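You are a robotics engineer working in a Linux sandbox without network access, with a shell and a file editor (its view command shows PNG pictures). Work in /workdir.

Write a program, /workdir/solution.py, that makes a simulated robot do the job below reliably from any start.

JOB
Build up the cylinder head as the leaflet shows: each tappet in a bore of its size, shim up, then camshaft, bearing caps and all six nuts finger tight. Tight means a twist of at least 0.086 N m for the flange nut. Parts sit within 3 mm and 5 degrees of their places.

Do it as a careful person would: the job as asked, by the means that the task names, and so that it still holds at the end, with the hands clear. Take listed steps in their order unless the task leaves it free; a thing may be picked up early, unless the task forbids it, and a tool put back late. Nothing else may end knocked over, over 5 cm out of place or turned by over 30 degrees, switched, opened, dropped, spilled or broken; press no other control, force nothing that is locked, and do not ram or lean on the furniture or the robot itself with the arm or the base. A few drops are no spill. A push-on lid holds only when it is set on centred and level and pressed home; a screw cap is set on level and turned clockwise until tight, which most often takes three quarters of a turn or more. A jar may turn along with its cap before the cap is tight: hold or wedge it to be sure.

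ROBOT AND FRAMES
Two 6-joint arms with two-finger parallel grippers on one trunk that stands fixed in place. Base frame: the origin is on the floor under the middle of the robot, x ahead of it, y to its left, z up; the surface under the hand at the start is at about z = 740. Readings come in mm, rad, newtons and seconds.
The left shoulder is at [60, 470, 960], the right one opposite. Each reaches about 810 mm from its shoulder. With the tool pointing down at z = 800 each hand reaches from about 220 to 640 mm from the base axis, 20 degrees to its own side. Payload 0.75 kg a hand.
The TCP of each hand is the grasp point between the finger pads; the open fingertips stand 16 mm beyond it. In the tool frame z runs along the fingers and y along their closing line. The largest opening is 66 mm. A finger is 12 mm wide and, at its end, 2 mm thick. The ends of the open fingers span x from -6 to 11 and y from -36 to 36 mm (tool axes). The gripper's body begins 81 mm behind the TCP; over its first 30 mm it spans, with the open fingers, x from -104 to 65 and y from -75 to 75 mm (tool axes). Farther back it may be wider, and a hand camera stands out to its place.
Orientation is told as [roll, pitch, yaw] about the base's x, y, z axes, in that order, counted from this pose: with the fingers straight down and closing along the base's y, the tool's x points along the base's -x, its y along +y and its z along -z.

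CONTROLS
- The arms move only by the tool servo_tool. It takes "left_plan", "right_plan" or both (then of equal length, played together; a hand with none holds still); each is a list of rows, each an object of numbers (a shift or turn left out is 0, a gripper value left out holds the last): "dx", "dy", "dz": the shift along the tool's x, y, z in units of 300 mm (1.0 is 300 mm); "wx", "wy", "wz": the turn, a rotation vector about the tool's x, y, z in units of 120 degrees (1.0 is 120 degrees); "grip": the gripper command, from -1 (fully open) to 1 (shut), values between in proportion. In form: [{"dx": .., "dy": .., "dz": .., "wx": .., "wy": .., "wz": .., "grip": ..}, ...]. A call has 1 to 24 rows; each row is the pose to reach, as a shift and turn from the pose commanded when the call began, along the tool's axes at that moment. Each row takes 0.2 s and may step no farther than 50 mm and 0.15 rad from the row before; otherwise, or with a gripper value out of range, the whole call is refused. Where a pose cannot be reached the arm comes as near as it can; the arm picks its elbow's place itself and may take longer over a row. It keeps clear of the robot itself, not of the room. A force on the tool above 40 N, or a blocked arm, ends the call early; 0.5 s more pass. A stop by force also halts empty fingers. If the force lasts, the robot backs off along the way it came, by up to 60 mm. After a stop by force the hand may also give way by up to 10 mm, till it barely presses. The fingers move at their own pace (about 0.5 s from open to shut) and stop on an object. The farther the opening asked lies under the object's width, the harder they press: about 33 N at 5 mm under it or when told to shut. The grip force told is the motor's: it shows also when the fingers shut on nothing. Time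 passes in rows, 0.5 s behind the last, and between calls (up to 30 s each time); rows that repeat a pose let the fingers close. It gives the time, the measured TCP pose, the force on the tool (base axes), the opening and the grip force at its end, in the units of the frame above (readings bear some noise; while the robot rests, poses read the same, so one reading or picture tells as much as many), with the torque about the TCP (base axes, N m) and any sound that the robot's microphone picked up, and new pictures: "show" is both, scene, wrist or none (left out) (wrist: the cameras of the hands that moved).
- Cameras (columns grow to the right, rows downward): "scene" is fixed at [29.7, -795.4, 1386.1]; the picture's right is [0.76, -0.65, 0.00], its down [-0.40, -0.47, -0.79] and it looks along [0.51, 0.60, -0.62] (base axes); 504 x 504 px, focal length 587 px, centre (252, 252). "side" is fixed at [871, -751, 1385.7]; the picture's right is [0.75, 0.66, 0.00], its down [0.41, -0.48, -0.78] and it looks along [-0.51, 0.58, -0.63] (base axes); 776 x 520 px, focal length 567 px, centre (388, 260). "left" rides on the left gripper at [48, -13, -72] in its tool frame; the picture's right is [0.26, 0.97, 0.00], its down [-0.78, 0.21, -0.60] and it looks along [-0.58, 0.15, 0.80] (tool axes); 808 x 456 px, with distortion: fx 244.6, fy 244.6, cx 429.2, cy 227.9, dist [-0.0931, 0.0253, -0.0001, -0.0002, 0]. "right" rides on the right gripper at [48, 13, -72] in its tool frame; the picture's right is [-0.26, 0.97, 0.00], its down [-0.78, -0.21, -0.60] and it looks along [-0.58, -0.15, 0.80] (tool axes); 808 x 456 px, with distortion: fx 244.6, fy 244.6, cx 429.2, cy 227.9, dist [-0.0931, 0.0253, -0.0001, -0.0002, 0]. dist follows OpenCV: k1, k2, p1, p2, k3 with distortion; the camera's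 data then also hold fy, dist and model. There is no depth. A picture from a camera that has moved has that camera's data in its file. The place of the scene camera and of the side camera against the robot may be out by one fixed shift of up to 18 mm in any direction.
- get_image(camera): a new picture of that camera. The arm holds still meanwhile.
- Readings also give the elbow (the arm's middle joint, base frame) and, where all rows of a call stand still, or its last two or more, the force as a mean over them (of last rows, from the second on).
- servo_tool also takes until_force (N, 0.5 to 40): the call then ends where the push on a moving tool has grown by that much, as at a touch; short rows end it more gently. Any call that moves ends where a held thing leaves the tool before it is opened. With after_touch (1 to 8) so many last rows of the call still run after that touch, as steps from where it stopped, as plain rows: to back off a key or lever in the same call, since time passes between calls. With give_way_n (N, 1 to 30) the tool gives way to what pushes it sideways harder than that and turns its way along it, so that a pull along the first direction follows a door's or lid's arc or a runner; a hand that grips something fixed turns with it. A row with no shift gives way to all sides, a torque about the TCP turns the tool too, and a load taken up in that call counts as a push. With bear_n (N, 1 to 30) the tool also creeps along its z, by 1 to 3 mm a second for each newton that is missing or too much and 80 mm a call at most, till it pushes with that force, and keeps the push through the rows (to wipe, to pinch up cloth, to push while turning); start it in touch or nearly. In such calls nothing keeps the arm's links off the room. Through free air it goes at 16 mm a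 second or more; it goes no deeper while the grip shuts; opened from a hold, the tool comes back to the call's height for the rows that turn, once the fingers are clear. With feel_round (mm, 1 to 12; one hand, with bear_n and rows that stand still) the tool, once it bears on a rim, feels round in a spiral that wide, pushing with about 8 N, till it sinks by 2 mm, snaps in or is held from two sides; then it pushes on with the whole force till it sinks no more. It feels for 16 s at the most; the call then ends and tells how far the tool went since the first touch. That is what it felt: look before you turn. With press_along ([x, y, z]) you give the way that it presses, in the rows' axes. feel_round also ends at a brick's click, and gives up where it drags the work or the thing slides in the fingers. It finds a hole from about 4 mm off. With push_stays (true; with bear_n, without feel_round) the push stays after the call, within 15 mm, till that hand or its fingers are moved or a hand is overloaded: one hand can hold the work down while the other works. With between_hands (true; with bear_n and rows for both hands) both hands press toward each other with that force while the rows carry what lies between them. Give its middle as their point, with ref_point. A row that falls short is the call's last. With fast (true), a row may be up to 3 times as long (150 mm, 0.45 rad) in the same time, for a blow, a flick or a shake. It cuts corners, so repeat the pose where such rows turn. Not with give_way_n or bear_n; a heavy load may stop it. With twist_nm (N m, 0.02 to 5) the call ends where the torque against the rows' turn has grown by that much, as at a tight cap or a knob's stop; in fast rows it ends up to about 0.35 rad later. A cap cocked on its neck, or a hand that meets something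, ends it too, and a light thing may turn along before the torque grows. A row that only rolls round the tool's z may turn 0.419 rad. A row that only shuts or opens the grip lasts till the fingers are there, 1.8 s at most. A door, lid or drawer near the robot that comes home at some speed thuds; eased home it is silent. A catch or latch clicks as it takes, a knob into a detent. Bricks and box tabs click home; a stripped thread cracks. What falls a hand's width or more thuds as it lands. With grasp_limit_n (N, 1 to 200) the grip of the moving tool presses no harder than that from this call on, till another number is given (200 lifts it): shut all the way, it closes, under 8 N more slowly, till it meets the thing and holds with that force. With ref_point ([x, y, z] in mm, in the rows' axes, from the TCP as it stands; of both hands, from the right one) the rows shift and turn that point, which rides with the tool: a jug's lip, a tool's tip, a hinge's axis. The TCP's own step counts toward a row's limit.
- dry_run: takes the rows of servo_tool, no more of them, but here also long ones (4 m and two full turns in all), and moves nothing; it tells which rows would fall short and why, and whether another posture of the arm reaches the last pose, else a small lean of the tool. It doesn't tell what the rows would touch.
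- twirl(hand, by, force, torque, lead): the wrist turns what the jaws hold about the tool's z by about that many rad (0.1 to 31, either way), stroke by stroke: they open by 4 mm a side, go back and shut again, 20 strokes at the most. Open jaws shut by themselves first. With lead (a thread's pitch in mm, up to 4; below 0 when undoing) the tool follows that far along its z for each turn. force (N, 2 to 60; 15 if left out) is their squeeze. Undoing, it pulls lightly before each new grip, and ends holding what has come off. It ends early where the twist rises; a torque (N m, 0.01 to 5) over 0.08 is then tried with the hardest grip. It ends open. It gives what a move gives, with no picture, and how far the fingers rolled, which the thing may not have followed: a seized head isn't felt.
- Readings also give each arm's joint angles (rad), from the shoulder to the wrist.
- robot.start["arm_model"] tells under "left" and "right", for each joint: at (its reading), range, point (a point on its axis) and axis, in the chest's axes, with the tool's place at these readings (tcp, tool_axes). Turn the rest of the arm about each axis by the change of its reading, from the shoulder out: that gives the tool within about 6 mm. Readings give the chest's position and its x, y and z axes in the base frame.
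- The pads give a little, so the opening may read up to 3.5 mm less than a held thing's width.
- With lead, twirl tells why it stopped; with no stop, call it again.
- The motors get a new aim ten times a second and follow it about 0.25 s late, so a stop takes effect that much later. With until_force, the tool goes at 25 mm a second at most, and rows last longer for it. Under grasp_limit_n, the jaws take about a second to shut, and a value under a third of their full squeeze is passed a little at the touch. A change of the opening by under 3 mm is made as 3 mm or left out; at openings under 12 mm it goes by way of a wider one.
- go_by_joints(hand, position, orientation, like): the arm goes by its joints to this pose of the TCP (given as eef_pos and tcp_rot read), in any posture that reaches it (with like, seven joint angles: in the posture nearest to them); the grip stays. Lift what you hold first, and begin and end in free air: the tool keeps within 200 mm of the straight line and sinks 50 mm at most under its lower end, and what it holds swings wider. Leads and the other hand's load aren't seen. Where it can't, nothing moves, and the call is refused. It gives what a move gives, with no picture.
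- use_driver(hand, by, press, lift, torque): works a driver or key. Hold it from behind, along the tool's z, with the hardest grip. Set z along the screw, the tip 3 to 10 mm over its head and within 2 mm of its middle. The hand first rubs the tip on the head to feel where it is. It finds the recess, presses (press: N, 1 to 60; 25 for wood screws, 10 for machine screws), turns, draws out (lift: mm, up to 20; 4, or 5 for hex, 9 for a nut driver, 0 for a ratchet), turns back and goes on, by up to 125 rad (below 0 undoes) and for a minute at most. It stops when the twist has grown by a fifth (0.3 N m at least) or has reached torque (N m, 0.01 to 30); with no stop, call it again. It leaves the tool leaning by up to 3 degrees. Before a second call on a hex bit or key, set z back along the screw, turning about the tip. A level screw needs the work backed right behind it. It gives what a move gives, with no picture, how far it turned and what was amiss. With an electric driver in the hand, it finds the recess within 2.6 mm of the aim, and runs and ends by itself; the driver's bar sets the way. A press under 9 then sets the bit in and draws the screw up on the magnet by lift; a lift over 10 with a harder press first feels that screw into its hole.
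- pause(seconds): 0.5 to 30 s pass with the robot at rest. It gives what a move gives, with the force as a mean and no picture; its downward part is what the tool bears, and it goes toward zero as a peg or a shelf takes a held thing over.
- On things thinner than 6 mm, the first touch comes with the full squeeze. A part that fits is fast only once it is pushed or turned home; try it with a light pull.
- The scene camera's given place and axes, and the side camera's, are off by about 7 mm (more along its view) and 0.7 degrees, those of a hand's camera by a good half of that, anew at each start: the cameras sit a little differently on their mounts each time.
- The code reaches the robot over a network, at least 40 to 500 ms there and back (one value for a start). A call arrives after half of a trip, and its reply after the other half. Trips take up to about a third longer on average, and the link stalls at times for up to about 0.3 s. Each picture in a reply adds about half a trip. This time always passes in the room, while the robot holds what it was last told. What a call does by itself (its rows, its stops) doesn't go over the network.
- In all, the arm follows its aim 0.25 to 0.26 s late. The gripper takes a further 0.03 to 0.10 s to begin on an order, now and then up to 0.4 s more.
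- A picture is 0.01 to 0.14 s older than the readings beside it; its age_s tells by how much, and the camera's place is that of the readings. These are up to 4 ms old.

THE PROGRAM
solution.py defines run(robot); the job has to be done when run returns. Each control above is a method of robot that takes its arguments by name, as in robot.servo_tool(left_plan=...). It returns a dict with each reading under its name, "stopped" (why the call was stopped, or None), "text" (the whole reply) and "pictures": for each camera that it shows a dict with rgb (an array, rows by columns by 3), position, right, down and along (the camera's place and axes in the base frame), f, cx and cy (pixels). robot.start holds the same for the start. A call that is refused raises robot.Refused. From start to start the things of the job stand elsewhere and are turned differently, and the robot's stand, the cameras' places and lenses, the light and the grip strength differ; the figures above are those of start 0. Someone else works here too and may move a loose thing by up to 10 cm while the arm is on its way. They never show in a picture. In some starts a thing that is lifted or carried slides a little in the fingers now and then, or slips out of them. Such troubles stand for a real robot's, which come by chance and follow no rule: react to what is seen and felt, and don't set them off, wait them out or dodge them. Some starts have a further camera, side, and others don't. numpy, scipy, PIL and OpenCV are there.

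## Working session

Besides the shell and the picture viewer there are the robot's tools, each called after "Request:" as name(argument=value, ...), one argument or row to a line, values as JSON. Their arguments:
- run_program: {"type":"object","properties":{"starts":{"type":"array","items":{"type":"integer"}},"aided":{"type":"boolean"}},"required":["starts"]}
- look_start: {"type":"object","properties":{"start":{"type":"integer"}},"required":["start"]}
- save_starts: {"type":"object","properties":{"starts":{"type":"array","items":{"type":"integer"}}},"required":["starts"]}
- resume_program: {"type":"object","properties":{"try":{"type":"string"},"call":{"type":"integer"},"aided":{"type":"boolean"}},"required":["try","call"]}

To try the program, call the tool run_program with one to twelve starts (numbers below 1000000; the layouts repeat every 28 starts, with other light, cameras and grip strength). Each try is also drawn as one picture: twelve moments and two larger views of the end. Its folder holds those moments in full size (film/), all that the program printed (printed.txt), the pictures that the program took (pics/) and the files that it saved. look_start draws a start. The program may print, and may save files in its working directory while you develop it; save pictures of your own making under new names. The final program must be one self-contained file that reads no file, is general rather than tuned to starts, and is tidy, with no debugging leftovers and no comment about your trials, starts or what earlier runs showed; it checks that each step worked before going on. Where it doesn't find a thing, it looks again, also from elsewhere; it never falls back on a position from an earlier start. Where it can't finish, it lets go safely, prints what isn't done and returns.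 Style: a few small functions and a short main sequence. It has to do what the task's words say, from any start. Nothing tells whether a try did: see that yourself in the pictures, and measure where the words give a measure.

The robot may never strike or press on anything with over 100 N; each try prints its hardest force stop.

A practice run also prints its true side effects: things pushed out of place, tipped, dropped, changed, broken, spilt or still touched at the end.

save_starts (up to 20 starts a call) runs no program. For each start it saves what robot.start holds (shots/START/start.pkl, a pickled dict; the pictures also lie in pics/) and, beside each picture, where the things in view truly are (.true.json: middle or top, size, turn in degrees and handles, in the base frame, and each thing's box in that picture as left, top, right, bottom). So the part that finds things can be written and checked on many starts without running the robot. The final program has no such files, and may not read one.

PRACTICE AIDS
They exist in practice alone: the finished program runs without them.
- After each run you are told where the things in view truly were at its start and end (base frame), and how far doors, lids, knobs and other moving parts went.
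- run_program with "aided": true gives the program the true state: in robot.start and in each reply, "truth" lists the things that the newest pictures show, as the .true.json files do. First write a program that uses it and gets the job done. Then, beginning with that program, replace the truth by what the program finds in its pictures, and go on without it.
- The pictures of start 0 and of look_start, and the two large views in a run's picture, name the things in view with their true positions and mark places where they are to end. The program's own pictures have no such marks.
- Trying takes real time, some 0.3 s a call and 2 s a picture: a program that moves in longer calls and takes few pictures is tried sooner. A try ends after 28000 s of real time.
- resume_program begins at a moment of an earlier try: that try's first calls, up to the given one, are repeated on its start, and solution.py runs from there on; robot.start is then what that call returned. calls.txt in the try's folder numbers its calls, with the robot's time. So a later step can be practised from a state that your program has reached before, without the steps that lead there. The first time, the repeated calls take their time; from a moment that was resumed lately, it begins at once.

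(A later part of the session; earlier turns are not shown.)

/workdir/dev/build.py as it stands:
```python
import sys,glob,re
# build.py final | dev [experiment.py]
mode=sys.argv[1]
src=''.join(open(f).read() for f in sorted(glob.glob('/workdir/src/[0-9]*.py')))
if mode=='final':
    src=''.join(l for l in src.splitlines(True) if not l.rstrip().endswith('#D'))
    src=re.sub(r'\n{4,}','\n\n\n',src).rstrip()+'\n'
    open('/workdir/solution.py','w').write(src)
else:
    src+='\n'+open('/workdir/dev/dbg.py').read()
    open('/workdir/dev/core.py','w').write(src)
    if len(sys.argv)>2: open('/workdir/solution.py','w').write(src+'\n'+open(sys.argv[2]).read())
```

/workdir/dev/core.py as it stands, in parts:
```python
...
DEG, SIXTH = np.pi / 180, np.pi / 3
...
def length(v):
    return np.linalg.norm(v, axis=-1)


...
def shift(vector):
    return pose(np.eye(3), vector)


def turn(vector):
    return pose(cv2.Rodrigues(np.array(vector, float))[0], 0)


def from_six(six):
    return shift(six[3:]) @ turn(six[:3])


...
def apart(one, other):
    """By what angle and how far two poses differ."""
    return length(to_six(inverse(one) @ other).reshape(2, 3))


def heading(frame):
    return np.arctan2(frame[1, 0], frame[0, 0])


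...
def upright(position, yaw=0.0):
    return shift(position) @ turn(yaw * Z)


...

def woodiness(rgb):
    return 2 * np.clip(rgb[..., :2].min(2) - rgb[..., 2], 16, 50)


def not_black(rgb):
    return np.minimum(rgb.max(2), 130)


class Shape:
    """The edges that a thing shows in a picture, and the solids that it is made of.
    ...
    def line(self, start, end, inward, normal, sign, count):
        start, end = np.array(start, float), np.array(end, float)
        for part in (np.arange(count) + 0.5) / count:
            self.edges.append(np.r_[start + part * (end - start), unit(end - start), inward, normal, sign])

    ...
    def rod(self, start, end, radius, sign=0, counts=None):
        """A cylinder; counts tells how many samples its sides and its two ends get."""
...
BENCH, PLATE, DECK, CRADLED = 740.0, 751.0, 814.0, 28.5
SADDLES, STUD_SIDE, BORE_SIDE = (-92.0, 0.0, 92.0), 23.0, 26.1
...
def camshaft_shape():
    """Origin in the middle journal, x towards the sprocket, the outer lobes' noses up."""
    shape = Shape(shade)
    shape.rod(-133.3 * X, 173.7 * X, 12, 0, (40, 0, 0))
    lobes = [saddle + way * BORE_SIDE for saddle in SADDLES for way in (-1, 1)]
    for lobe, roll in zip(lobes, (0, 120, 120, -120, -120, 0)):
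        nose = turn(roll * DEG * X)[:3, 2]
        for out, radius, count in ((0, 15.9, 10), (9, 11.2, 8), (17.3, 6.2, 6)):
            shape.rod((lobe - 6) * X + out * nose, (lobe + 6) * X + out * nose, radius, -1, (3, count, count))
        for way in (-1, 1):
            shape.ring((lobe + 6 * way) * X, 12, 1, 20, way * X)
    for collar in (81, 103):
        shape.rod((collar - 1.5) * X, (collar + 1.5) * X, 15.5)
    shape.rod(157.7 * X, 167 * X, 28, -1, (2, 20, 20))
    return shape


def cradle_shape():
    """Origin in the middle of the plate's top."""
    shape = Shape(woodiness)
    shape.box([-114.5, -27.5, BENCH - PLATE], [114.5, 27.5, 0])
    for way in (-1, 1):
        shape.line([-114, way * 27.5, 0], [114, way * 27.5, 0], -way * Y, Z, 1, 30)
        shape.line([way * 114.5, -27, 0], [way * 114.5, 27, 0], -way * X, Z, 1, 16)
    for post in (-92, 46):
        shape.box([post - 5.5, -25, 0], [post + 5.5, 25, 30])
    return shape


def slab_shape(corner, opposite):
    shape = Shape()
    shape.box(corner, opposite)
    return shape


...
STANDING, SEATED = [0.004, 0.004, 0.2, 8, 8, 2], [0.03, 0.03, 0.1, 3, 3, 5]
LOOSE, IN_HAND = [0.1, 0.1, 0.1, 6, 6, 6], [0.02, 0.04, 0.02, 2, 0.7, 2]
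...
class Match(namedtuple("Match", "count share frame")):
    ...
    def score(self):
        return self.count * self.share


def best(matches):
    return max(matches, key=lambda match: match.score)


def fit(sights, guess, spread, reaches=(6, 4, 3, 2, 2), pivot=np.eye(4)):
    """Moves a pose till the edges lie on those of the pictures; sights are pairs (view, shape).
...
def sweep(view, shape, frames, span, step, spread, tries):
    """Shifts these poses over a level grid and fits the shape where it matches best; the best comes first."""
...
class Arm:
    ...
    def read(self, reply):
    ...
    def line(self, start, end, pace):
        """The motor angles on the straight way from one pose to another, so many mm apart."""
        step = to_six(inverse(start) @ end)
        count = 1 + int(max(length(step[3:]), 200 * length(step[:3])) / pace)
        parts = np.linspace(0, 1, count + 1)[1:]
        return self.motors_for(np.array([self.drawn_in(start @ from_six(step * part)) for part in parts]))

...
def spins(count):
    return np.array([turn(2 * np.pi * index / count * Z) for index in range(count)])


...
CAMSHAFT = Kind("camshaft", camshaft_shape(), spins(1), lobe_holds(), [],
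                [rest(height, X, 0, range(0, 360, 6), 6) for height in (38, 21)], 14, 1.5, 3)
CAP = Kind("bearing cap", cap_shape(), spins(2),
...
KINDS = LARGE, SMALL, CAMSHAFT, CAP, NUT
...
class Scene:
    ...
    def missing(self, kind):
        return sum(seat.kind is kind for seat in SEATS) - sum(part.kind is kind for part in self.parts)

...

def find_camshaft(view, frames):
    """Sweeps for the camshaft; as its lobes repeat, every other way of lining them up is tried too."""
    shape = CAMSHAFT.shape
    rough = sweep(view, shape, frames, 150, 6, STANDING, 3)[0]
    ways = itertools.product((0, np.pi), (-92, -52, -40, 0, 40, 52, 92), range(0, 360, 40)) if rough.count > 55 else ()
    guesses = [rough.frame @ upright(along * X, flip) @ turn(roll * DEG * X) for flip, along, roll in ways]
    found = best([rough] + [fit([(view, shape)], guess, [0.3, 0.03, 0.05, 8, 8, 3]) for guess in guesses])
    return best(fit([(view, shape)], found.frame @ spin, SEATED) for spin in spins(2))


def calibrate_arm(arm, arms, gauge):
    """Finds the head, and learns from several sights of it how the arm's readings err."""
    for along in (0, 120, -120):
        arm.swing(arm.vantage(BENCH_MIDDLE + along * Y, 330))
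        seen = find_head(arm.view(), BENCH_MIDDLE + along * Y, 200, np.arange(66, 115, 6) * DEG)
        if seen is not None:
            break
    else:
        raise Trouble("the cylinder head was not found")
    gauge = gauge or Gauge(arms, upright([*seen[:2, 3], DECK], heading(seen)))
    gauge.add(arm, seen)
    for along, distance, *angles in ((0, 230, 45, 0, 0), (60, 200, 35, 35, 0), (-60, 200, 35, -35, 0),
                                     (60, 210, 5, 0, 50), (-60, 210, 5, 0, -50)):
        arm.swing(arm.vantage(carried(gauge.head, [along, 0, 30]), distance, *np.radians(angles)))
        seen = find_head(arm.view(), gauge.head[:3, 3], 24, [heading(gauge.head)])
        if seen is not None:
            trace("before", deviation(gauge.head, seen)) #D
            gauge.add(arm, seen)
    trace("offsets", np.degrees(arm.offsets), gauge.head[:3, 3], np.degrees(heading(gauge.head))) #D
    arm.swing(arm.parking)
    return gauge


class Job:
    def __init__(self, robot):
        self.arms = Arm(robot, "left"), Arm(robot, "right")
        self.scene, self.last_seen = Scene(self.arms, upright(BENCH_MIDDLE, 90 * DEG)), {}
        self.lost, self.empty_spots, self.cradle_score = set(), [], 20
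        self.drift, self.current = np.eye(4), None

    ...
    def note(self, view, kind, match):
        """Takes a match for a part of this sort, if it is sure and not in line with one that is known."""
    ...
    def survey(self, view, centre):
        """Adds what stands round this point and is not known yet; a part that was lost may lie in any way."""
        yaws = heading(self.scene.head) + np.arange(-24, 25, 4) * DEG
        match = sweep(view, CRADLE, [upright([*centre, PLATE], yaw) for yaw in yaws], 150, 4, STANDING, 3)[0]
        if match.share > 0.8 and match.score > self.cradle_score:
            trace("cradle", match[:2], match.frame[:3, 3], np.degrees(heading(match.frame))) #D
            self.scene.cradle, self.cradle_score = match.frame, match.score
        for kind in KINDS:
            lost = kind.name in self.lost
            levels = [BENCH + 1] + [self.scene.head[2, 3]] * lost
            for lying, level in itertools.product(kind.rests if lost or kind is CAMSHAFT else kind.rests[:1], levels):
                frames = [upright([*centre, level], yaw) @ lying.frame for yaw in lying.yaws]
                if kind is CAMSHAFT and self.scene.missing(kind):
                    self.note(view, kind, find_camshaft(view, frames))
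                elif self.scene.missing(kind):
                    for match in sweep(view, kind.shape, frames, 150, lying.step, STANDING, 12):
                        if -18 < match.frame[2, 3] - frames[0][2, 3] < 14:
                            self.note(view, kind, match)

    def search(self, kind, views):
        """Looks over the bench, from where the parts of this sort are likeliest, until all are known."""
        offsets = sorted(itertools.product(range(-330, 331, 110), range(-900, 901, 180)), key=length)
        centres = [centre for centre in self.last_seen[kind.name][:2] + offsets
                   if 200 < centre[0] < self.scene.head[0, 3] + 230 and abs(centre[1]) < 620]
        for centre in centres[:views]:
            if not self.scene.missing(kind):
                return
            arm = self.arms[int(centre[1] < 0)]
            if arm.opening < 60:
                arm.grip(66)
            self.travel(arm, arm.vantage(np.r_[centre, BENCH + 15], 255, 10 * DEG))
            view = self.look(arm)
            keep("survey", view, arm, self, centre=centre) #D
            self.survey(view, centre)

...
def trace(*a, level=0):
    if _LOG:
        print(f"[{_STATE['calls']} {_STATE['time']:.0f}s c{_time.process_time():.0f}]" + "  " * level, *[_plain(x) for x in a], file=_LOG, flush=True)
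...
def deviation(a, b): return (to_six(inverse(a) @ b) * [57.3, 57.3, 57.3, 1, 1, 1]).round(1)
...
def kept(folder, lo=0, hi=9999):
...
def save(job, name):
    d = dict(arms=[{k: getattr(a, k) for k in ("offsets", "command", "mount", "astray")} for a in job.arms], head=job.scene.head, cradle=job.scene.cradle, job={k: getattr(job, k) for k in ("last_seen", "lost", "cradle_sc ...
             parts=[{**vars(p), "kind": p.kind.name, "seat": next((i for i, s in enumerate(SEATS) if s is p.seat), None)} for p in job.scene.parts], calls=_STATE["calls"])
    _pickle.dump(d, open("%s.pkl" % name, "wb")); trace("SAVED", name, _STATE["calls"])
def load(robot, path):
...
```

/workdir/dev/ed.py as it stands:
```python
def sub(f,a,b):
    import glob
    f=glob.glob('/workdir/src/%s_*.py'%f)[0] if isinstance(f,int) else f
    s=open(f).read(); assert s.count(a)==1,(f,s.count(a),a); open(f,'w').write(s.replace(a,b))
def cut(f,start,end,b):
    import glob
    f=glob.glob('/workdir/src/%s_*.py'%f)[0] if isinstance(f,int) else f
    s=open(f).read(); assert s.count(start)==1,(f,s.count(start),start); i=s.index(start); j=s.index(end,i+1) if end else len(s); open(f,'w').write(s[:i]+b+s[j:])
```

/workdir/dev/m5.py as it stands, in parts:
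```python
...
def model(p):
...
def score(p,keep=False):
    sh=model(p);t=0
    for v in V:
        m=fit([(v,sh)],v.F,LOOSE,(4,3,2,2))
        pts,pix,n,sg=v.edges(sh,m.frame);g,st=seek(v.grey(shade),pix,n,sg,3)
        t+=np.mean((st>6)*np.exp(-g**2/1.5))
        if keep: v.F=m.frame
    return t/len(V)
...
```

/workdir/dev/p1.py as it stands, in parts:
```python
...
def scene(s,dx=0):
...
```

View /workdir/tmp/z.png

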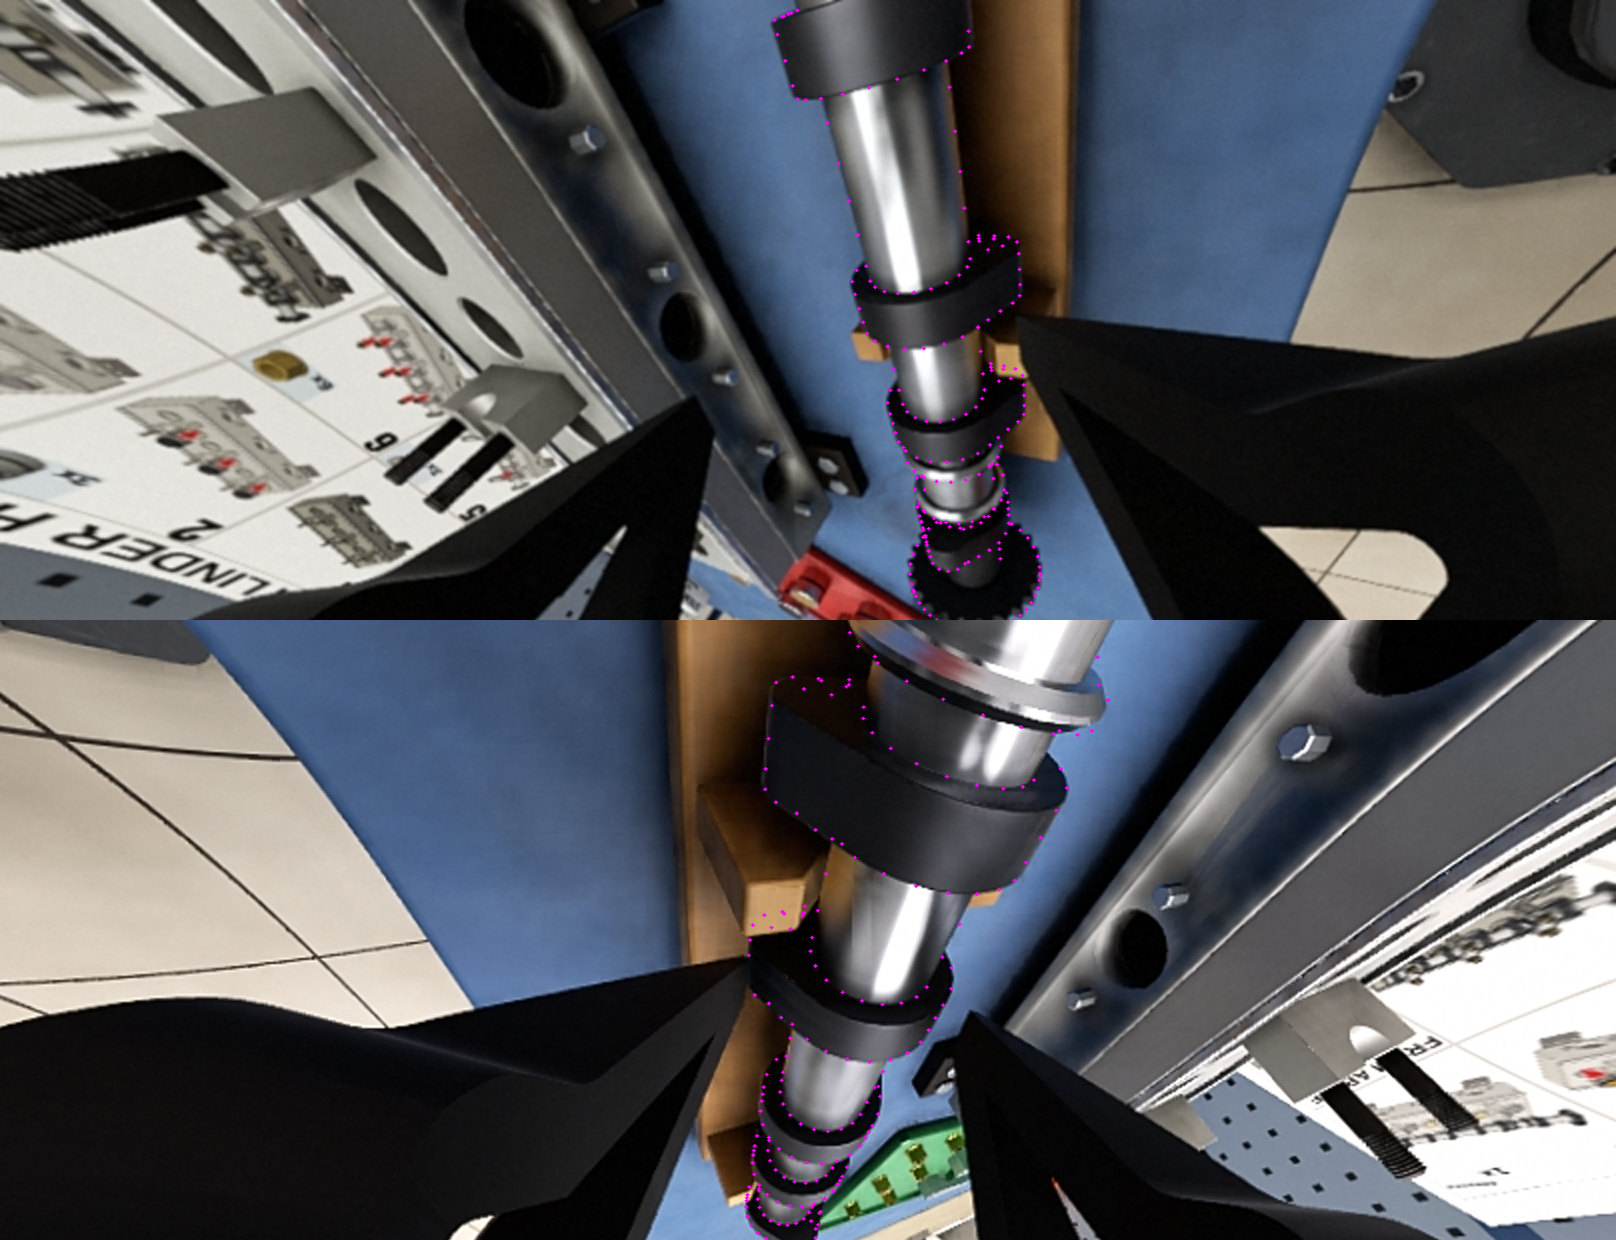

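```bash
cd /workdir/dev; cat > m6.py <<'EOF'
from core import *
import m5,pickle,glob
from m5 import model
P=pickle.load(open('../tmp/camP.pkl','rb'));P.update(nose=7,ch=1.2,s0=159,s1=165)
V=[]
for r in sorted(glob.glob('../runs/026_*')+['../runs/024_start4','../runs/025_start1']):
    vs=[v for v in kept(r,0,104 if r.endswith('t1') else 78 if r.endswith('t4') else 45) if v.info['tag']=='survey']
    d=pickle.load(open(r+('/seat5.pkl' if '025' not in r else '/cam.pkl'),'rb'));F=[p['frame'] for p in d['parts'] if p['kind']=='camshaft'][0]
    if r.endswith('21'): F=F@spins(2)[1]
    for v in vs:
        v.blinds=v.blinds[:2];m=fit([(v,model(P))],F,LOOSE,(8,5,3,2,2))
        if m.count>90 and m.share>.45: v.F=m.frame;v.name=r[-11:]+' %d'%v.info['call'];V.append(v)
m5.V[:]=V;score=m5.score;b=score(P,True);print(len(V),b)
for step in(1,.5):
    for k in('s0','s1','sr'):
        for d in(step,-step):
            while True:
                q={**P,k:P[k]+d};s=score(q)
                if s>b+2e-4: P,b=q,s
                else: break
print(b,P);sh=model(P)
for v in V:
    ms=[fit([(v,sh)],v.F@s,SEATED) for s in spins(2)];print(v.name,[(int(m.count),round(m.share,2)) for m in ms],round(np.diff([m.count*(1-.35/m.share) for m in ms[::-1]])[0],1))
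EOF
./py m6.py | sed 's/np.float64//g'
```

```text
Traceback (most recent call last):
  File "/workdir/dev/m6.py", line 8, in <module>
    d=pickle.load(open(r+('/seat5.pkl' if '025' not in r else '/cam.pkl'),'rb'));F=[p['frame'] for p in d['parts'] if p['kind']=='camshaft'][0]
                                                                                   ~~~~~~~~~~~~~~~~~~~~~~~~~~~~~~~~~~~~~~~~~~~~~~~~~~~~~~~~~^^^
IndexError: list index out of range
```

```bash
cd /workdir/dev; python3 - <<'EOF'
s=open('m6.py').read()
i=s.index("    d=pickle.load(open(r+");j=s.index("\n",i)
s=s[:i]+"    import re;F=from_six(np.array(re.search(r'found camshaft \\(.*?\\) \\[(.*?)\\]',open(r+'/trace.txt').read())[1].split(),float)/[57,57,57,1,1,1])"+s[j:]
open('m6.py','w').write(s)
EOF
./py m6.py | sed 's/np.float64//g'
```

```text
32 0.725604957102421
0.7286868119483128 {'shaft': 12.0, 'base': 16.4, 'nose': 7, 'out': 16.3, 'half': 6, 's0': 159.5, 's1': 164, 'sr': 28, 'cr': 15.5, 'ch': 1.2, 'cx': 11, 'side': 26.1}
/024_start4 40 [(193, (0.81)), (165, (0.72))] 24.9
/024_start4 42 [(91, (0.78)), (50, (0.76))] 23.2
/024_start4 46 [(178, (0.72)), (152, (0.52))] 40.7
/024_start4 50 [(157, (0.72)), (111, (0.6))] 34.1
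/025_start1 43 [(137, (0.78)), (85, (0.48))] 52.3
/025_start1 47 [(105, (0.81)), (87, (0.74))] 14.2
/025_start1 56 [(197, (0.81)), (155, (0.58))] 50.0
/025_start1 59 [(198, (0.79)), (146, (0.68))] 39.4
/025_start1 62 [(276, (0.81)), (215, (0.64))] 60.6
/026_start1 43 [(133, (0.78)), (74, (0.46))] 56.2
/026_start1 47 [(103, (0.79)), (82, (0.67))] 18.6
/026_start1 66 [(145, (0.79)), (91, (0.51))] 53.0
/026_start1 70 [(103, (0.81)), (87, (0.72))] 13.5
/026_start1 84 [(132, (0.74)), (77, (0.45))] 52.9
/026_start1 88 [(104, (0.8)), (82, (0.68))] 18.8
/026_start1 97 [(196, (0.81)), (152, (0.57))] 52.4
/026_start1 100 [(198, (0.79)), (155, (0.72))] 31.1
/026_start1 103 [(260, (0.76)), (213, (0.63))] 46.7
026_start21 38 [(216, (0.7)), (178, (0.74))] 14.2
026_start21 43 [(118, (0.76)), (116, (0.53))] 23.7
026_start23 38 [(212, (0.7)), (176, (0.62))] 29.7
026_start25 38 [(208, (0.73)), (174, (0.79))] 10.9
/026_start4 38 [(200, (0.84)), (166, (0.72))] 31.9
/026_start4 40 [(95, (0.8)), (52, (0.76))] 25.2
/026_start4 44 [(169, (0.74)), (153, (0.55))] 33.5
/026_start4 53 [(155, (0.69)), (109, (0.59))] 32.4
/026_start4 56 [(194, (0.82)), (163, (0.71))] 28.2
/026_start4 58 [(94, (0.81)), (53, (0.78))] 24.2
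/026_start4 62 [(170, (0.75)), (149, (0.53))] 39.9
/026_start4 71 [(201, (0.85)), (175, (0.76))] 23.6
/026_start4 77 [(161, (0.7)), (142, (0.51))] 36.8
/026_start9 38 [(194, (0.8)), (174, (0.67))] 25.9
```

```bash
cd /workdir/dev; cat > ../tmp/e1.py <<'EOF'
from ed import *
sub(2,'((0, 15.9, 10), (9, 11.2, 8), (17.3, 6.2, 6))','((0, 16.4, 10), (8.1, 11.7, 8), (16.3, 7, 6))')
sub(2,'shape.rod((collar - 1.5) * X, (collar + 1.5) * X, 15.5)','shape.rod((collar - 1.2) * X, (collar + 1.2) * X, 15.5, 0, (0, 10, 10))')
sub(2,'157.7 * X, 167 * X, 28','159.5 * X, 164 * X, 28')
cut(2,'def woodiness','def not_black','')
cut(2,'    shape = Shape(woodiness)','    for post in','''    shape = slab_shape([-114.5, -27.5, BENCH - PLATE], [114.5, 27.5, 0])
''')
cut(7,'        yaws = heading(self.scene.head) + np.arange(-24','        for kind in KINDS:\n            lost','')
sub(7,'self.lost, self.empty_spots, self.cradle_score = set(), [], 20','self.lost, self.empty_spots = set(), []')
sub('/workdir/dev/dbg.py','"lost", "cradle_score")','"lost")')
cut(7,'def find_camshaft','def calibrate_arm','''def find_camshaft(view, frames):
    """Sweeps for the camshaft; as its lobes repeat, one way of lining them up has to match clearly best."""
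    sights, spread = [(view, CAMSHAFT.shape)], [0.3, 0.08, 0.05, 8, 8, 6]
    rough = sweep(view, CAMSHAFT.shape, frames, 270, 6, STANDING, 8)[0]
    ways = itertools.product((-52, -40, 0, 40, 52), range(0, 360, 30))
    found = best(fit(sights, rough.frame @ shift(along * X) @ turn(roll * DEG * X), spread) for along, roll in ways)
    guesses = [found.frame @ shift(92 * step * X) @ turn(120 * step * DEG * X) @ spin
               for step in (-2, -1, 0, 1, 2) for spin in spins(2)]
    *_, second, first = sorted((fit(sights, guess, spread) for guess in guesses), key=lambda match: match.evidence)
    return [first] * int(first.evidence > second.evidence + 6)


''')
sub(3,'''        return self.count * self.share
''','''        return self.count * self.share

    @property
    def evidence(self):
        """By how many the count exceeds what chance would give."""
        return self.count * (1 - 0.35 / max(self.share, 0.01))
''')
sub(5,'range(0, 360, 6), 6) for height','range(0, 180, 5), 6) for height')
cut(7,'                if kind is CAMSHAFT and self.scene.missing(kind):','    def search','''                if self.scene.missing(kind):
                    for match in (find_camshaft(view, frames) if kind is CAMSHAFT else
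                                  sweep(view, kind.shape, frames, 150, lying.step, STANDING, 12)):
                        if -18 < match.frame[2, 3] - frames[0][2, 3] < 14 or kind is CAMSHAFT:
                            self.note(view, kind, match)

''')
EOF
./py ../tmp/e1.py; python3 build.py dev; cat > m7.py <<'EOF'
from core import *
import glob,re,time,sys
for r in sys.argv[1:]:
    r='../runs/'+r
    F=from_six(np.array(re.search(r'found camshaft \(.*?\) \[(.*?)\]',open(r+'/trace.txt').read())[1].split(),float)/[57,57,57,1,1,1])
    if r.endswith('21'): F=F@spins(2)[1]
    for v in kept(r,0,235):
        c=v.info['call']
        if v.info['tag']!='survey' or (r.endswith('21') and c>45) or 72<c<200 : continue
        if c>200: F=upright([262,-46,790],83*DEG)
        v.blinds=v.blinds[:2];t=time.time();o=[]
        for ly in CAMSHAFT.rests:
            for m in find_camshaft(v,[upright([*v.info['more']['centre'],BENCH+1],y)@ly.frame for y in ly.yaws]): o.append('%d %.2f %s'%(m.count,m.share,deviation(F,m.frame).round().astype(int)))
        print(r[-7:],c,*o,'%.0fs'%(time.time()-t),sep=' | ',flush=True)
EOF
./py m7.py 026_start1 026_start21 026_start23 026_start25 026_start9 > ../tmp/a.txt & ./py m7.py 026_start4 > ../tmp/b.txt; wait; cat ../tmp/a.txt ../tmp/b.txt | sed 's/  */ /g'
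```

```text
_start1 | 39 | 18 0.25 [ 14 -72 107 211 34 50] | 13s
_start1 | 43 | 119 0.59 [ 8 0 -2 0 5 0] | 11s
_start1 | 47 | 12s
_start1 | 52 | 30 0.35 [-123 -62 -30 -28 -53 -74] | 13s
_start1 | 56 | 10s
_start1 | 58 | 11s
_start1 | 62 | 13s
_start1 | 66 | 72 0.53 [ -10 -122 125 159 -20 -42] | 121 0.67 [89 1 3 0 -8 -3] | 13s
_start1 | 70 | 73 0.43 [ 157 -7 -1 31 -115 -164] | 12s
start21 | 38 | 215 0.70 [0 0 0 0 0 0] | 14s
start21 | 41 | 11s
start21 | 43 | 13s
start23 | 38 | 241 0.75 [0 0 0 0 0 0] | 241 0.75 [0 0 0 0 0 0] | 15s
start23 | 40 | 10s
start25 | 38 | 211 0.74 [0 0 0 0 0 0] | 212 0.74 [0 0 0 0 0 0] | 11s
start25 | 41 | 11s
_start9 | 38 | 195 0.80 [0 0 0 0 0 0] | 194 0.80 [0 0 0 0 0 0] | 10s
_start9 | 40 | 8s
_start9 | 42 | 44 0.43 [-124 10 -5 -254 -203 -21] | 11s
_start4 | 38 | 157 0.65 [ -1 -2 2 -48 -1 -7] | 201 0.85 [10 1 1 0 2 0] | 12s
_start4 | 40 | 61 0.59 [164 4 8 -13 0 -2] | 52 0.39 [ 20 7 -148 67 -39 -41] | 14s
_start4 | 44 | 52 0.34 [ -20 66 -66 -78 -158 -78] | 12s
_start4 | 49 | 16s
_start4 | 53 | 20 0.47 [ 9 -117 -135 -195 -48 -19] | 13s
_start4 | 56 | 152 0.63 [ 0 -2 2 -49 0 -5] | 152 0.63 [ -1 -3 3 -47 -2 -9] | 16s
_start4 | 58 | 53 0.40 [-27 137 -70 60 -34 -26] | 12s
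_start4 | 62 | 13s
_start4 | 67 | 15s
_start4 | 71 | 203 0.85 [ 9 1 1 -1 1 -1] | 202 0.85 [ 9 1 1 0 1 -2] | 12s
_start4 | 209 | 14s
_start4 | 211 | 0 0.00 [ -91 -151 -3 29 -345 -12] | 12s
_start4 | 213 | 61 0.31 [-125 117 -7 -78 -70 -30] | 11s
_start4 | 217 | 12s
_start4 | 220 | 11s
_start4 | 222 | 21 0.47 [ 5 -57 -163 -167 -134 -30] | 10s
_start4 | 224 | 27 0.15 [-54 -50 70 -63 108 -3] | 45 0.30 [-50 -63 76 -90 114 -19] | 13s
_start4 | 227 | 16s
_start4 | 230 | 12s
_start4 | 233 | 160 0.58 [-10 2 -1 2 4 4] | 11s
```

```bash
cd /workdir/dev; cat > m8.py <<'EOF'
from core import *
import glob,re,time,sys,pickle
def data():
  V=[]
  for r in sorted(glob.glob('../runs/026_*')):
    F=from_six(np.array(re.search(r'found camshaft \(.*?\) \[(.*?)\]',open(r+'/trace.txt').read())[1].split(),float)/[57,57,57,1,1,1])
    if r.endswith('21'): F=F@spins(2)[1]
    for v in kept(r,0,300):
        c=v.info['call']
        if v.info['tag']!='survey' or (r.endswith('21') and c>45): continue
        G=upright([262,-46,790],83*DEG)@from_six(np.array([-10,2,-1,2,4,4])/[57,57,57,1,1,1]) if c>200 else F
        v.blinds=v.blinds[:2];m=fit([(v,CAMSHAFT.shape)],G,LOOSE,(8,5,3,2,2))
        if m.count>125 and m.share>.5: v.F=m.frame;v.m=m;v.name=r[-7:]+' %d'%c;v.cache={};V.append(v)
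  return V
if __name__=='__main__':
  V=data();pickle.dump(V,open('../tmp/camV.pkl','wb'))
  bar=Shape(shade)
  for lobe in [s+w*BORE_SIDE for s in SADDLES for w in(-1,1)]:
    for w in(-1,1): bar.line([lobe+6*w,-9,12],[lobe+6*w,9,12],-w*X,Z,-1,4)
  for v in V:
    o=[]
    for sh,st in((CAMSHAFT.shape,6),(bar,6),(bar,4)):
        t=time.time();fr=[upright([*v.info['more']['centre'],770],y*DEG) for y in range(0,180,5)]
        ms=sweep(v,sh,fr,270,st,STANDING,8);D=[deviation(v.F,m.frame)[3:] for m in ms]
        ok=[i for i,(d,m) in enumerate(zip(D,ms)) if length(d[1:])<25 and abs(m.frame[:3,0]@v.F[:3,0])>.98]
        o.append('%s %.1fs'%([(i,int(D[i][0])) for i in ok[:3]],time.time()-t))
    print(v.name,v.m.count,(v.F[:2,3]-v.info['more']['centre']).round(),*o,sep=' | ')
EOF
./py m8.py
```

```text
_start1 43 | 132 | [198. -75.] | [(0, 1), (1, -1)] 3.3s | [] 1.9s | [(6, 42)] 4.0s
_start1 66 | 141 | [198. -75.] | [(0, 1)] 2.5s | [] 1.3s | [] 2.7s
_start1 97 | 199 | [200. 103.] | [(0, -4), (1, 45), (2, 84)] 2.4s | [(0, -7), (2, 82), (7, 41)] 1.3s | [(0, -10), (4, 43), (6, 82)] 3.7s
_start1 100 | 200 | [ 199. -255.] | [(0, -1), (1, -18), (2, 48)] 2.4s | [(0, 98), (2, 188), (5, 8)] 1.2s | [(0, 100), (2, 188), (5, 8)] 2.6s
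_start1 103 | 260 | [ 88. -75.] | [(0, 0), (1, 91)] 2.1s | [(0, 92), (3, -2)] 1.2s | [(0, 89), (3, -3)] 2.6s
start21 38 | 216 | [ 28. -71.] | [(0, 0), (1, 90)] 2.2s | [(1, -7)] 1.2s | [(4, -3)] 3.3s
start23 38 | 220 | [ -2. -66.] | [(0, 0), (1, 92), (2, 146)] 2.7s | [(5, 0)] 1.7s | [] 2.9s
start25 38 | 210 | [ -8. -24.] | [(0, 0), (1, 43), (2, 0)] 2.4s | [] 1.1s | [] 2.2s
_start4 38 | 201 | [ 149. -253.] | [(0, 42), (1, 13), (4, 92)] 1.9s | [(3, 83)] 1.1s | [(0, -9), (3, 79)] 2.2s
_start4 44 | 169 | [150. -75.] | [] 1.8s | [] 1.1s | [] 2.2s
_start4 53 | 151 | [-12.  98.] | [(0, -1)] 1.7s | [(6, 44)] 1.0s | [(1, 48), (2, 139)] 2.2s
_start4 56 | 196 | [ 149. -253.] | [(0, 43), (1, -13), (2, 14)] 1.9s | [(0, -6), (3, 84)] 1.1s | [(0, -9), (2, 79)] 2.4s
_start4 62 | 169 | [150. -75.] | [] 1.8s | [] 1.1s | [(7, -11)] 2.3s
_start4 71 | 201 | [ 149. -254.] | [(0, 43), (1, 83)] 1.9s | [(4, 77)] 1.1s | [] 2.3s
_start4 77 | 159 | [150. -75.] | [] 1.7s | [] 1.0s | [(6, -11)] 2.3s
_start4 233 | 160 | [-157. -187.] | [] 1.8s | [(3, 116)] 1.0s | [(4, 117)] 2.4s
_start9 38 | 198 | [-13.   9.] | [(0, 0), (1, 93)] 1.8s | [(4, 2)] 1.1s | [] 2.4s/workdir/dev/core.py:164: RuntimeWarning: invalid value encountered in add
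  return (self.low + self.high) / 2
```

```bash
cd /workdir/dev; cat > m9.py <<'EOF'
from core import *
import pickle,time,sys
V=pickle.load(open('../tmp/camV.pkl','rb'))
def find(view, frames):
    shape, spread = CAMSHAFT.shape, [0.2, 0.2, 0.1, 8, 8, 8]
    matches=[]
    for rough in sweep(view, shape, frames, 270, 6, STANDING, 12)[:2]:
        matches += sweep(view, shape, [rough.frame @ turn(roll * DEG * X) for roll in range(0, 360, 20)], 60, 3, spread, 5)
    found = max(matches,key=lambda match: match.evidence)
    guesses = [found.frame @ shift(92 * step * X) @ turn(120 * step * DEG * X) @ spin
               for step in (-1, 0, 1) for spin in spins(2)]
    *_, second, first = sorted((fit([(view,shape)], guess, spread) for guess in guesses), key=lambda match: match.evidence)
    return first,second
for v in V[int(sys.argv[1])::2]:
    o=[];t=time.time()
    for z in(762,779):
        a,b=find(v,[upright([*v.info['more']['centre'],z],y*DEG) for y in range(0,180,4)])
        o.append('%d %.2f m%d %s'%(a.count,a.share,a.evidence-b.evidence,(apart(v.F,a.frame)*[57,1]).round().astype(int)))
    print(v.name,v.m.count,round(v.m.share,2),*o,'%.0fs'%(time.time()-t),sep=' | ')
EOF
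./py m9.py 0 > ../tmp/a.txt & ./py m9.py 1; wait; cat ../tmp/a.txt
```

```text
_start1 66 | 141 | 0.79 | 102 0.63 m25 [120  10] | 63 0.44 m6 [160 176] | 7s
_start1 100 | 200 | 0.79 | 183 0.70 m34 [121   0] | 187 0.68 m34 [152   2] | 7s
start21 38 | 216 | 0.7 | 77 0.41 m3 [176 243] | 217 0.70 m18 [0 0] | 7s
start25 38 | 210 | 0.73 | 209 0.73 m10 [0 0] | 177 0.69 m3 [34  0] | 7s
_start4 44 | 169 | 0.74 | 82 0.46 m0 [160 261] | 39 0.38 m6 [165 105] | 7s
_start4 56 | 196 | 0.82 | 176 0.72 m20 [173   4] | 176 0.76 m21 [134   1] | 7s
_start4 71 | 201 | 0.84 | 170 0.73 m12 [161   3] | 182 0.76 m22 [172   2] | 7s
_start4 233 | 160 | 0.58 | 80 0.36 m8 [165 419] | 85 0.54 m4 [ 68 144] | 7s
_start1 43 | 132 | 0.79 | 80 0.56 m12 [93 13] | 53 0.48 m3 [46 87] | 7s
_start1 97 | 199 | 0.82 | 195 0.81 m50 [1 0] | 163 0.66 m33 [142   2] | 7s
_start1 103 | 260 | 0.76 | 259 0.76 m45 [0 0] | 259 0.76 m45 [0 0] | 7s
start23 38 | 220 | 0.72 | 215 0.71 m30 [8 0] | 214 0.71 m30 [8 0] | 7s
_start4 38 | 201 | 0.85 | 189 0.79 m29 [130   4] | 184 0.76 m30 [138   2] | 7s
_start4 53 | 151 | 0.67 | 30 0.52 m9 [134 216] | 16 0.37 m0 [ 89 177] | 7s
_start4 62 | 169 | 0.74 | 28 0.24 m0 [34 68] | 19 0.58 m3 [179 336] | 7s
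_start4 77 | 159 | 0.69 | 79 0.42 m0 [146 229] | 44 0.76 m3 [177 228] | 7s
_start9 38 | 198 | 0.81 | 195 0.81 m27 [0 0] | 196 0.80 m25 [0 0] | 7s
```

```bash
cd /workdir/dev; cat > m9.py <<'EOF'
from core import *
import pickle,time,sys
V=pickle.load(open('../tmp/camV.pkl','rb'))
ROLLS = [turn(roll * DEG * X) for roll in range(0, 360, 20)]
SHIFTS=[shift(a*X) for a in (-52,-40,-12,0,12,40,52)]
ALIASES=[shift(92 * step * X) @ turn(120 * step * DEG * X) @ spin for step in (-1, 0, 1) for spin in spins(2)]
def find(view, frames):
    shape, spread = CAMSHAFT.shape, [0.3, 0.1, 0.1, 8, 8, 8]
    first=sweep(view, shape, frames, 270, 6, STANDING, 12)[0]
    for moves in (SHIFTS, ROLLS, ALIASES, ROLLS, ALIASES):
        *_, second, first = sorted((fit([(view,shape)], first.frame@move, spread) for move in moves), key=lambda match: match.evidence)
    return first,second
for v in V[int(sys.argv[1])::2]:
    o=[];t=time.time()
    for z in(762,779):
        a,b=find(v,[upright([*v.info['more']['centre'],z],y*DEG) for y in range(0,180,4)])
        o.append('%d %.2f m%d %s'%(a.count,a.share,a.evidence-b.evidence,(apart(v.F,a.frame)*[57,1]).round().astype(int)))
    print(v.name,v.m.count,round(v.m.share,2),*o,'%.0fs'%(time.time()-t),sep=' | ')
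EOF
./py m9.py 0 > ../tmp/a.txt & ./py m9.py 1; wait; cat ../tmp/a.txt
```

```text
_start1 66 | 141 | 0.79 | 118 0.66 m34 [101  10] | 85 0.36 m0 [170 183] | 10s
_start1 100 | 200 | 0.79 | 202 0.80 m34 [0 0] | 200 0.79 m30 [0 0] | 10s
start21 38 | 216 | 0.7 | 110 0.49 m1 [174 260] | 215 0.70 m15 [0 0] | 9s
start25 38 | 210 | 0.73 | 210 0.73 m11 [0 0] | 211 0.74 m12 [0 0] | 9s
_start4 44 | 169 | 0.74 | 74 0.42 m2 [117 264] | 24 0.46 m7 [104 152] | 10s
_start4 56 | 196 | 0.82 | 192 0.81 m27 [2 0] | 196 0.82 m31 [2 0] | 9s
_start4 71 | 201 | 0.84 | 204 0.85 m27 [2 0] | 205 0.86 m27 [2 0] | 9s
_start4 233 | 160 | 0.58 | 97 0.36 m12 [114 343] | 101 0.34 m8 [ 24 320] | 9s
_start1 43 | 132 | 0.79 | 106 0.63 m22 [100  10] | 79 0.40 m16 [98 91] | 10s
_start1 97 | 199 | 0.82 | 198 0.82 m52 [1 0] | 197 0.81 m55 [1 0] | 10s
_start1 103 | 260 | 0.76 | 260 0.76 m48 [0 0] | 260 0.76 m47 [0 0] | 10s
start23 38 | 220 | 0.72 | 240 0.75 m33 [4 0] | 240 0.75 m33 [4 0] | 10s
_start4 38 | 201 | 0.85 | 200 0.84 m33 [2 0] | 152 0.63 m4 [10 48] | 11s
_start4 53 | 151 | 0.67 | 20 0.49 m1 [ 99 210] | 79 0.32 m1 [153  24] | 8s
_start4 62 | 169 | 0.74 | 0 0.00 m0 [176 189] | 53 0.34 m4 [ 97 196] | 9s
_start4 77 | 159 | 0.69 | 76 0.45 m7 [ 99 223] | 40 0.45 m9 [173 236] | 9s
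_start9 38 | 198 | 0.81 | 195 0.81 m27 [0 0] | 197 0.80 m28 [0 0] | 9s
```

```bash
cd /workdir/dev; cat > m10.py <<'EOF'
from core import *
import sys
ROLLS = [turn(roll * DEG * X) for roll in range(0, 360, 20)]
roll=lambda F:np.degrees(np.arctan2(F[2,1],F[2,2]))
for s in sys.argv[1:]:
  o=[]
  for v in kept('../runs/026_start%s'%s):
    d=v.info
    if d['tag'] not in('locate','inspect') or (s=='21' and d['call']<60): continue
    v.blinds=v.blinds[:2]
    ms=[fit([(v,CAMSHAFT.shape)],d['frame']@r,LOOSE) for r in ROLLS]
    t=[t['tilt'] for t in d['truth'] if t['name']=='camshaft'][0]
    near=best(m for m in ms if apart(m.frame,d['frame'])[0]<.35);far=best(m for m in ms if apart(m.frame,d['frame'])[0]>.35)
    o.append('%s%d T%d old%.0f new%.0f/%.0f sh%.2f x%.2f'%(d['tag'][0],d['call'],t,roll(d['frame']),roll(ms[0].frame),roll(near.frame),near.share,near.score/far.score))
  print(s,*o,sep=' | ')
EOF
./py m10.py 1 4 > ../tmp/a.txt & ./py m10.py 21 23 25 9; wait; cat ../tmp/a.txt
```

```text
21 | l68 T19 old19 new18/18 sh0.73 x1.30 | l71 T19 old19 new20/20 sh0.62 x1.34 | l75 T19 old20 new20/20 sh0.62 x1.35 | i117 T6 old-4 new-5/-6 sh0.73 x1.37
23 | l44 T0 old-1 new0/0 sh0.63 x1.08 | l47 T0 old0 new2/2 sh0.56 x1.01 | l54 T0 old0 new3/3 sh0.53 x1.07 | i86 T7 old-5 new-7/-7 sh0.72 x1.22
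25 | l46 T0 old-0 new0/-0 sh0.80 x1.46 | l49 T1 old0 new-0/-7 sh0.62 x1.21 | l64 T0 old0 new1/1 sh0.53 x1.07 | i82 T12 old3 new12/14 sh0.73 x1.33
9 | l46 T0 old0 new0/2 sh0.66 x1.13 | l49 T0 old-1 new-1/0 sh0.57 x1.20 | l56 T0 old-1 new-1/-1 sh0.53 x1.19 | i81 T3 old-1 new-3/-3 sh0.65 x1.14
1 | l107 T123 old125 new124/122 sh0.70 x1.03 | l110 T123 old126 new125/125 sh0.67 x1.37 | l118 T123 old126 new125/125 sh0.63 x1.21 | i155 T113 old117 new114/114 sh0.71 x1.19
4 | l82 T34 old-33 new-33/-33 sh0.73 x1.20 | l85 T34 old-31 new-32/-32 sh0.77 x1.31 | l91 T34 old-31 new-32/-32 sh0.72 x1.38 | l128 T6 old-3 new-5/-5 sh0.68 x1.30 | l131 T6 old-3 new-4/-3 sh0.64 x1.40 | l138 T6 old-4 new-4/-4 sh0.61 x1.52 | l188 T0 old5 new1/0 sh0.68 x1.33 | l191 T0 old1 new1/1 sh0.68 x1.58 | l197 T0 old0 new-0/-1 sh0.63 x1.62
```

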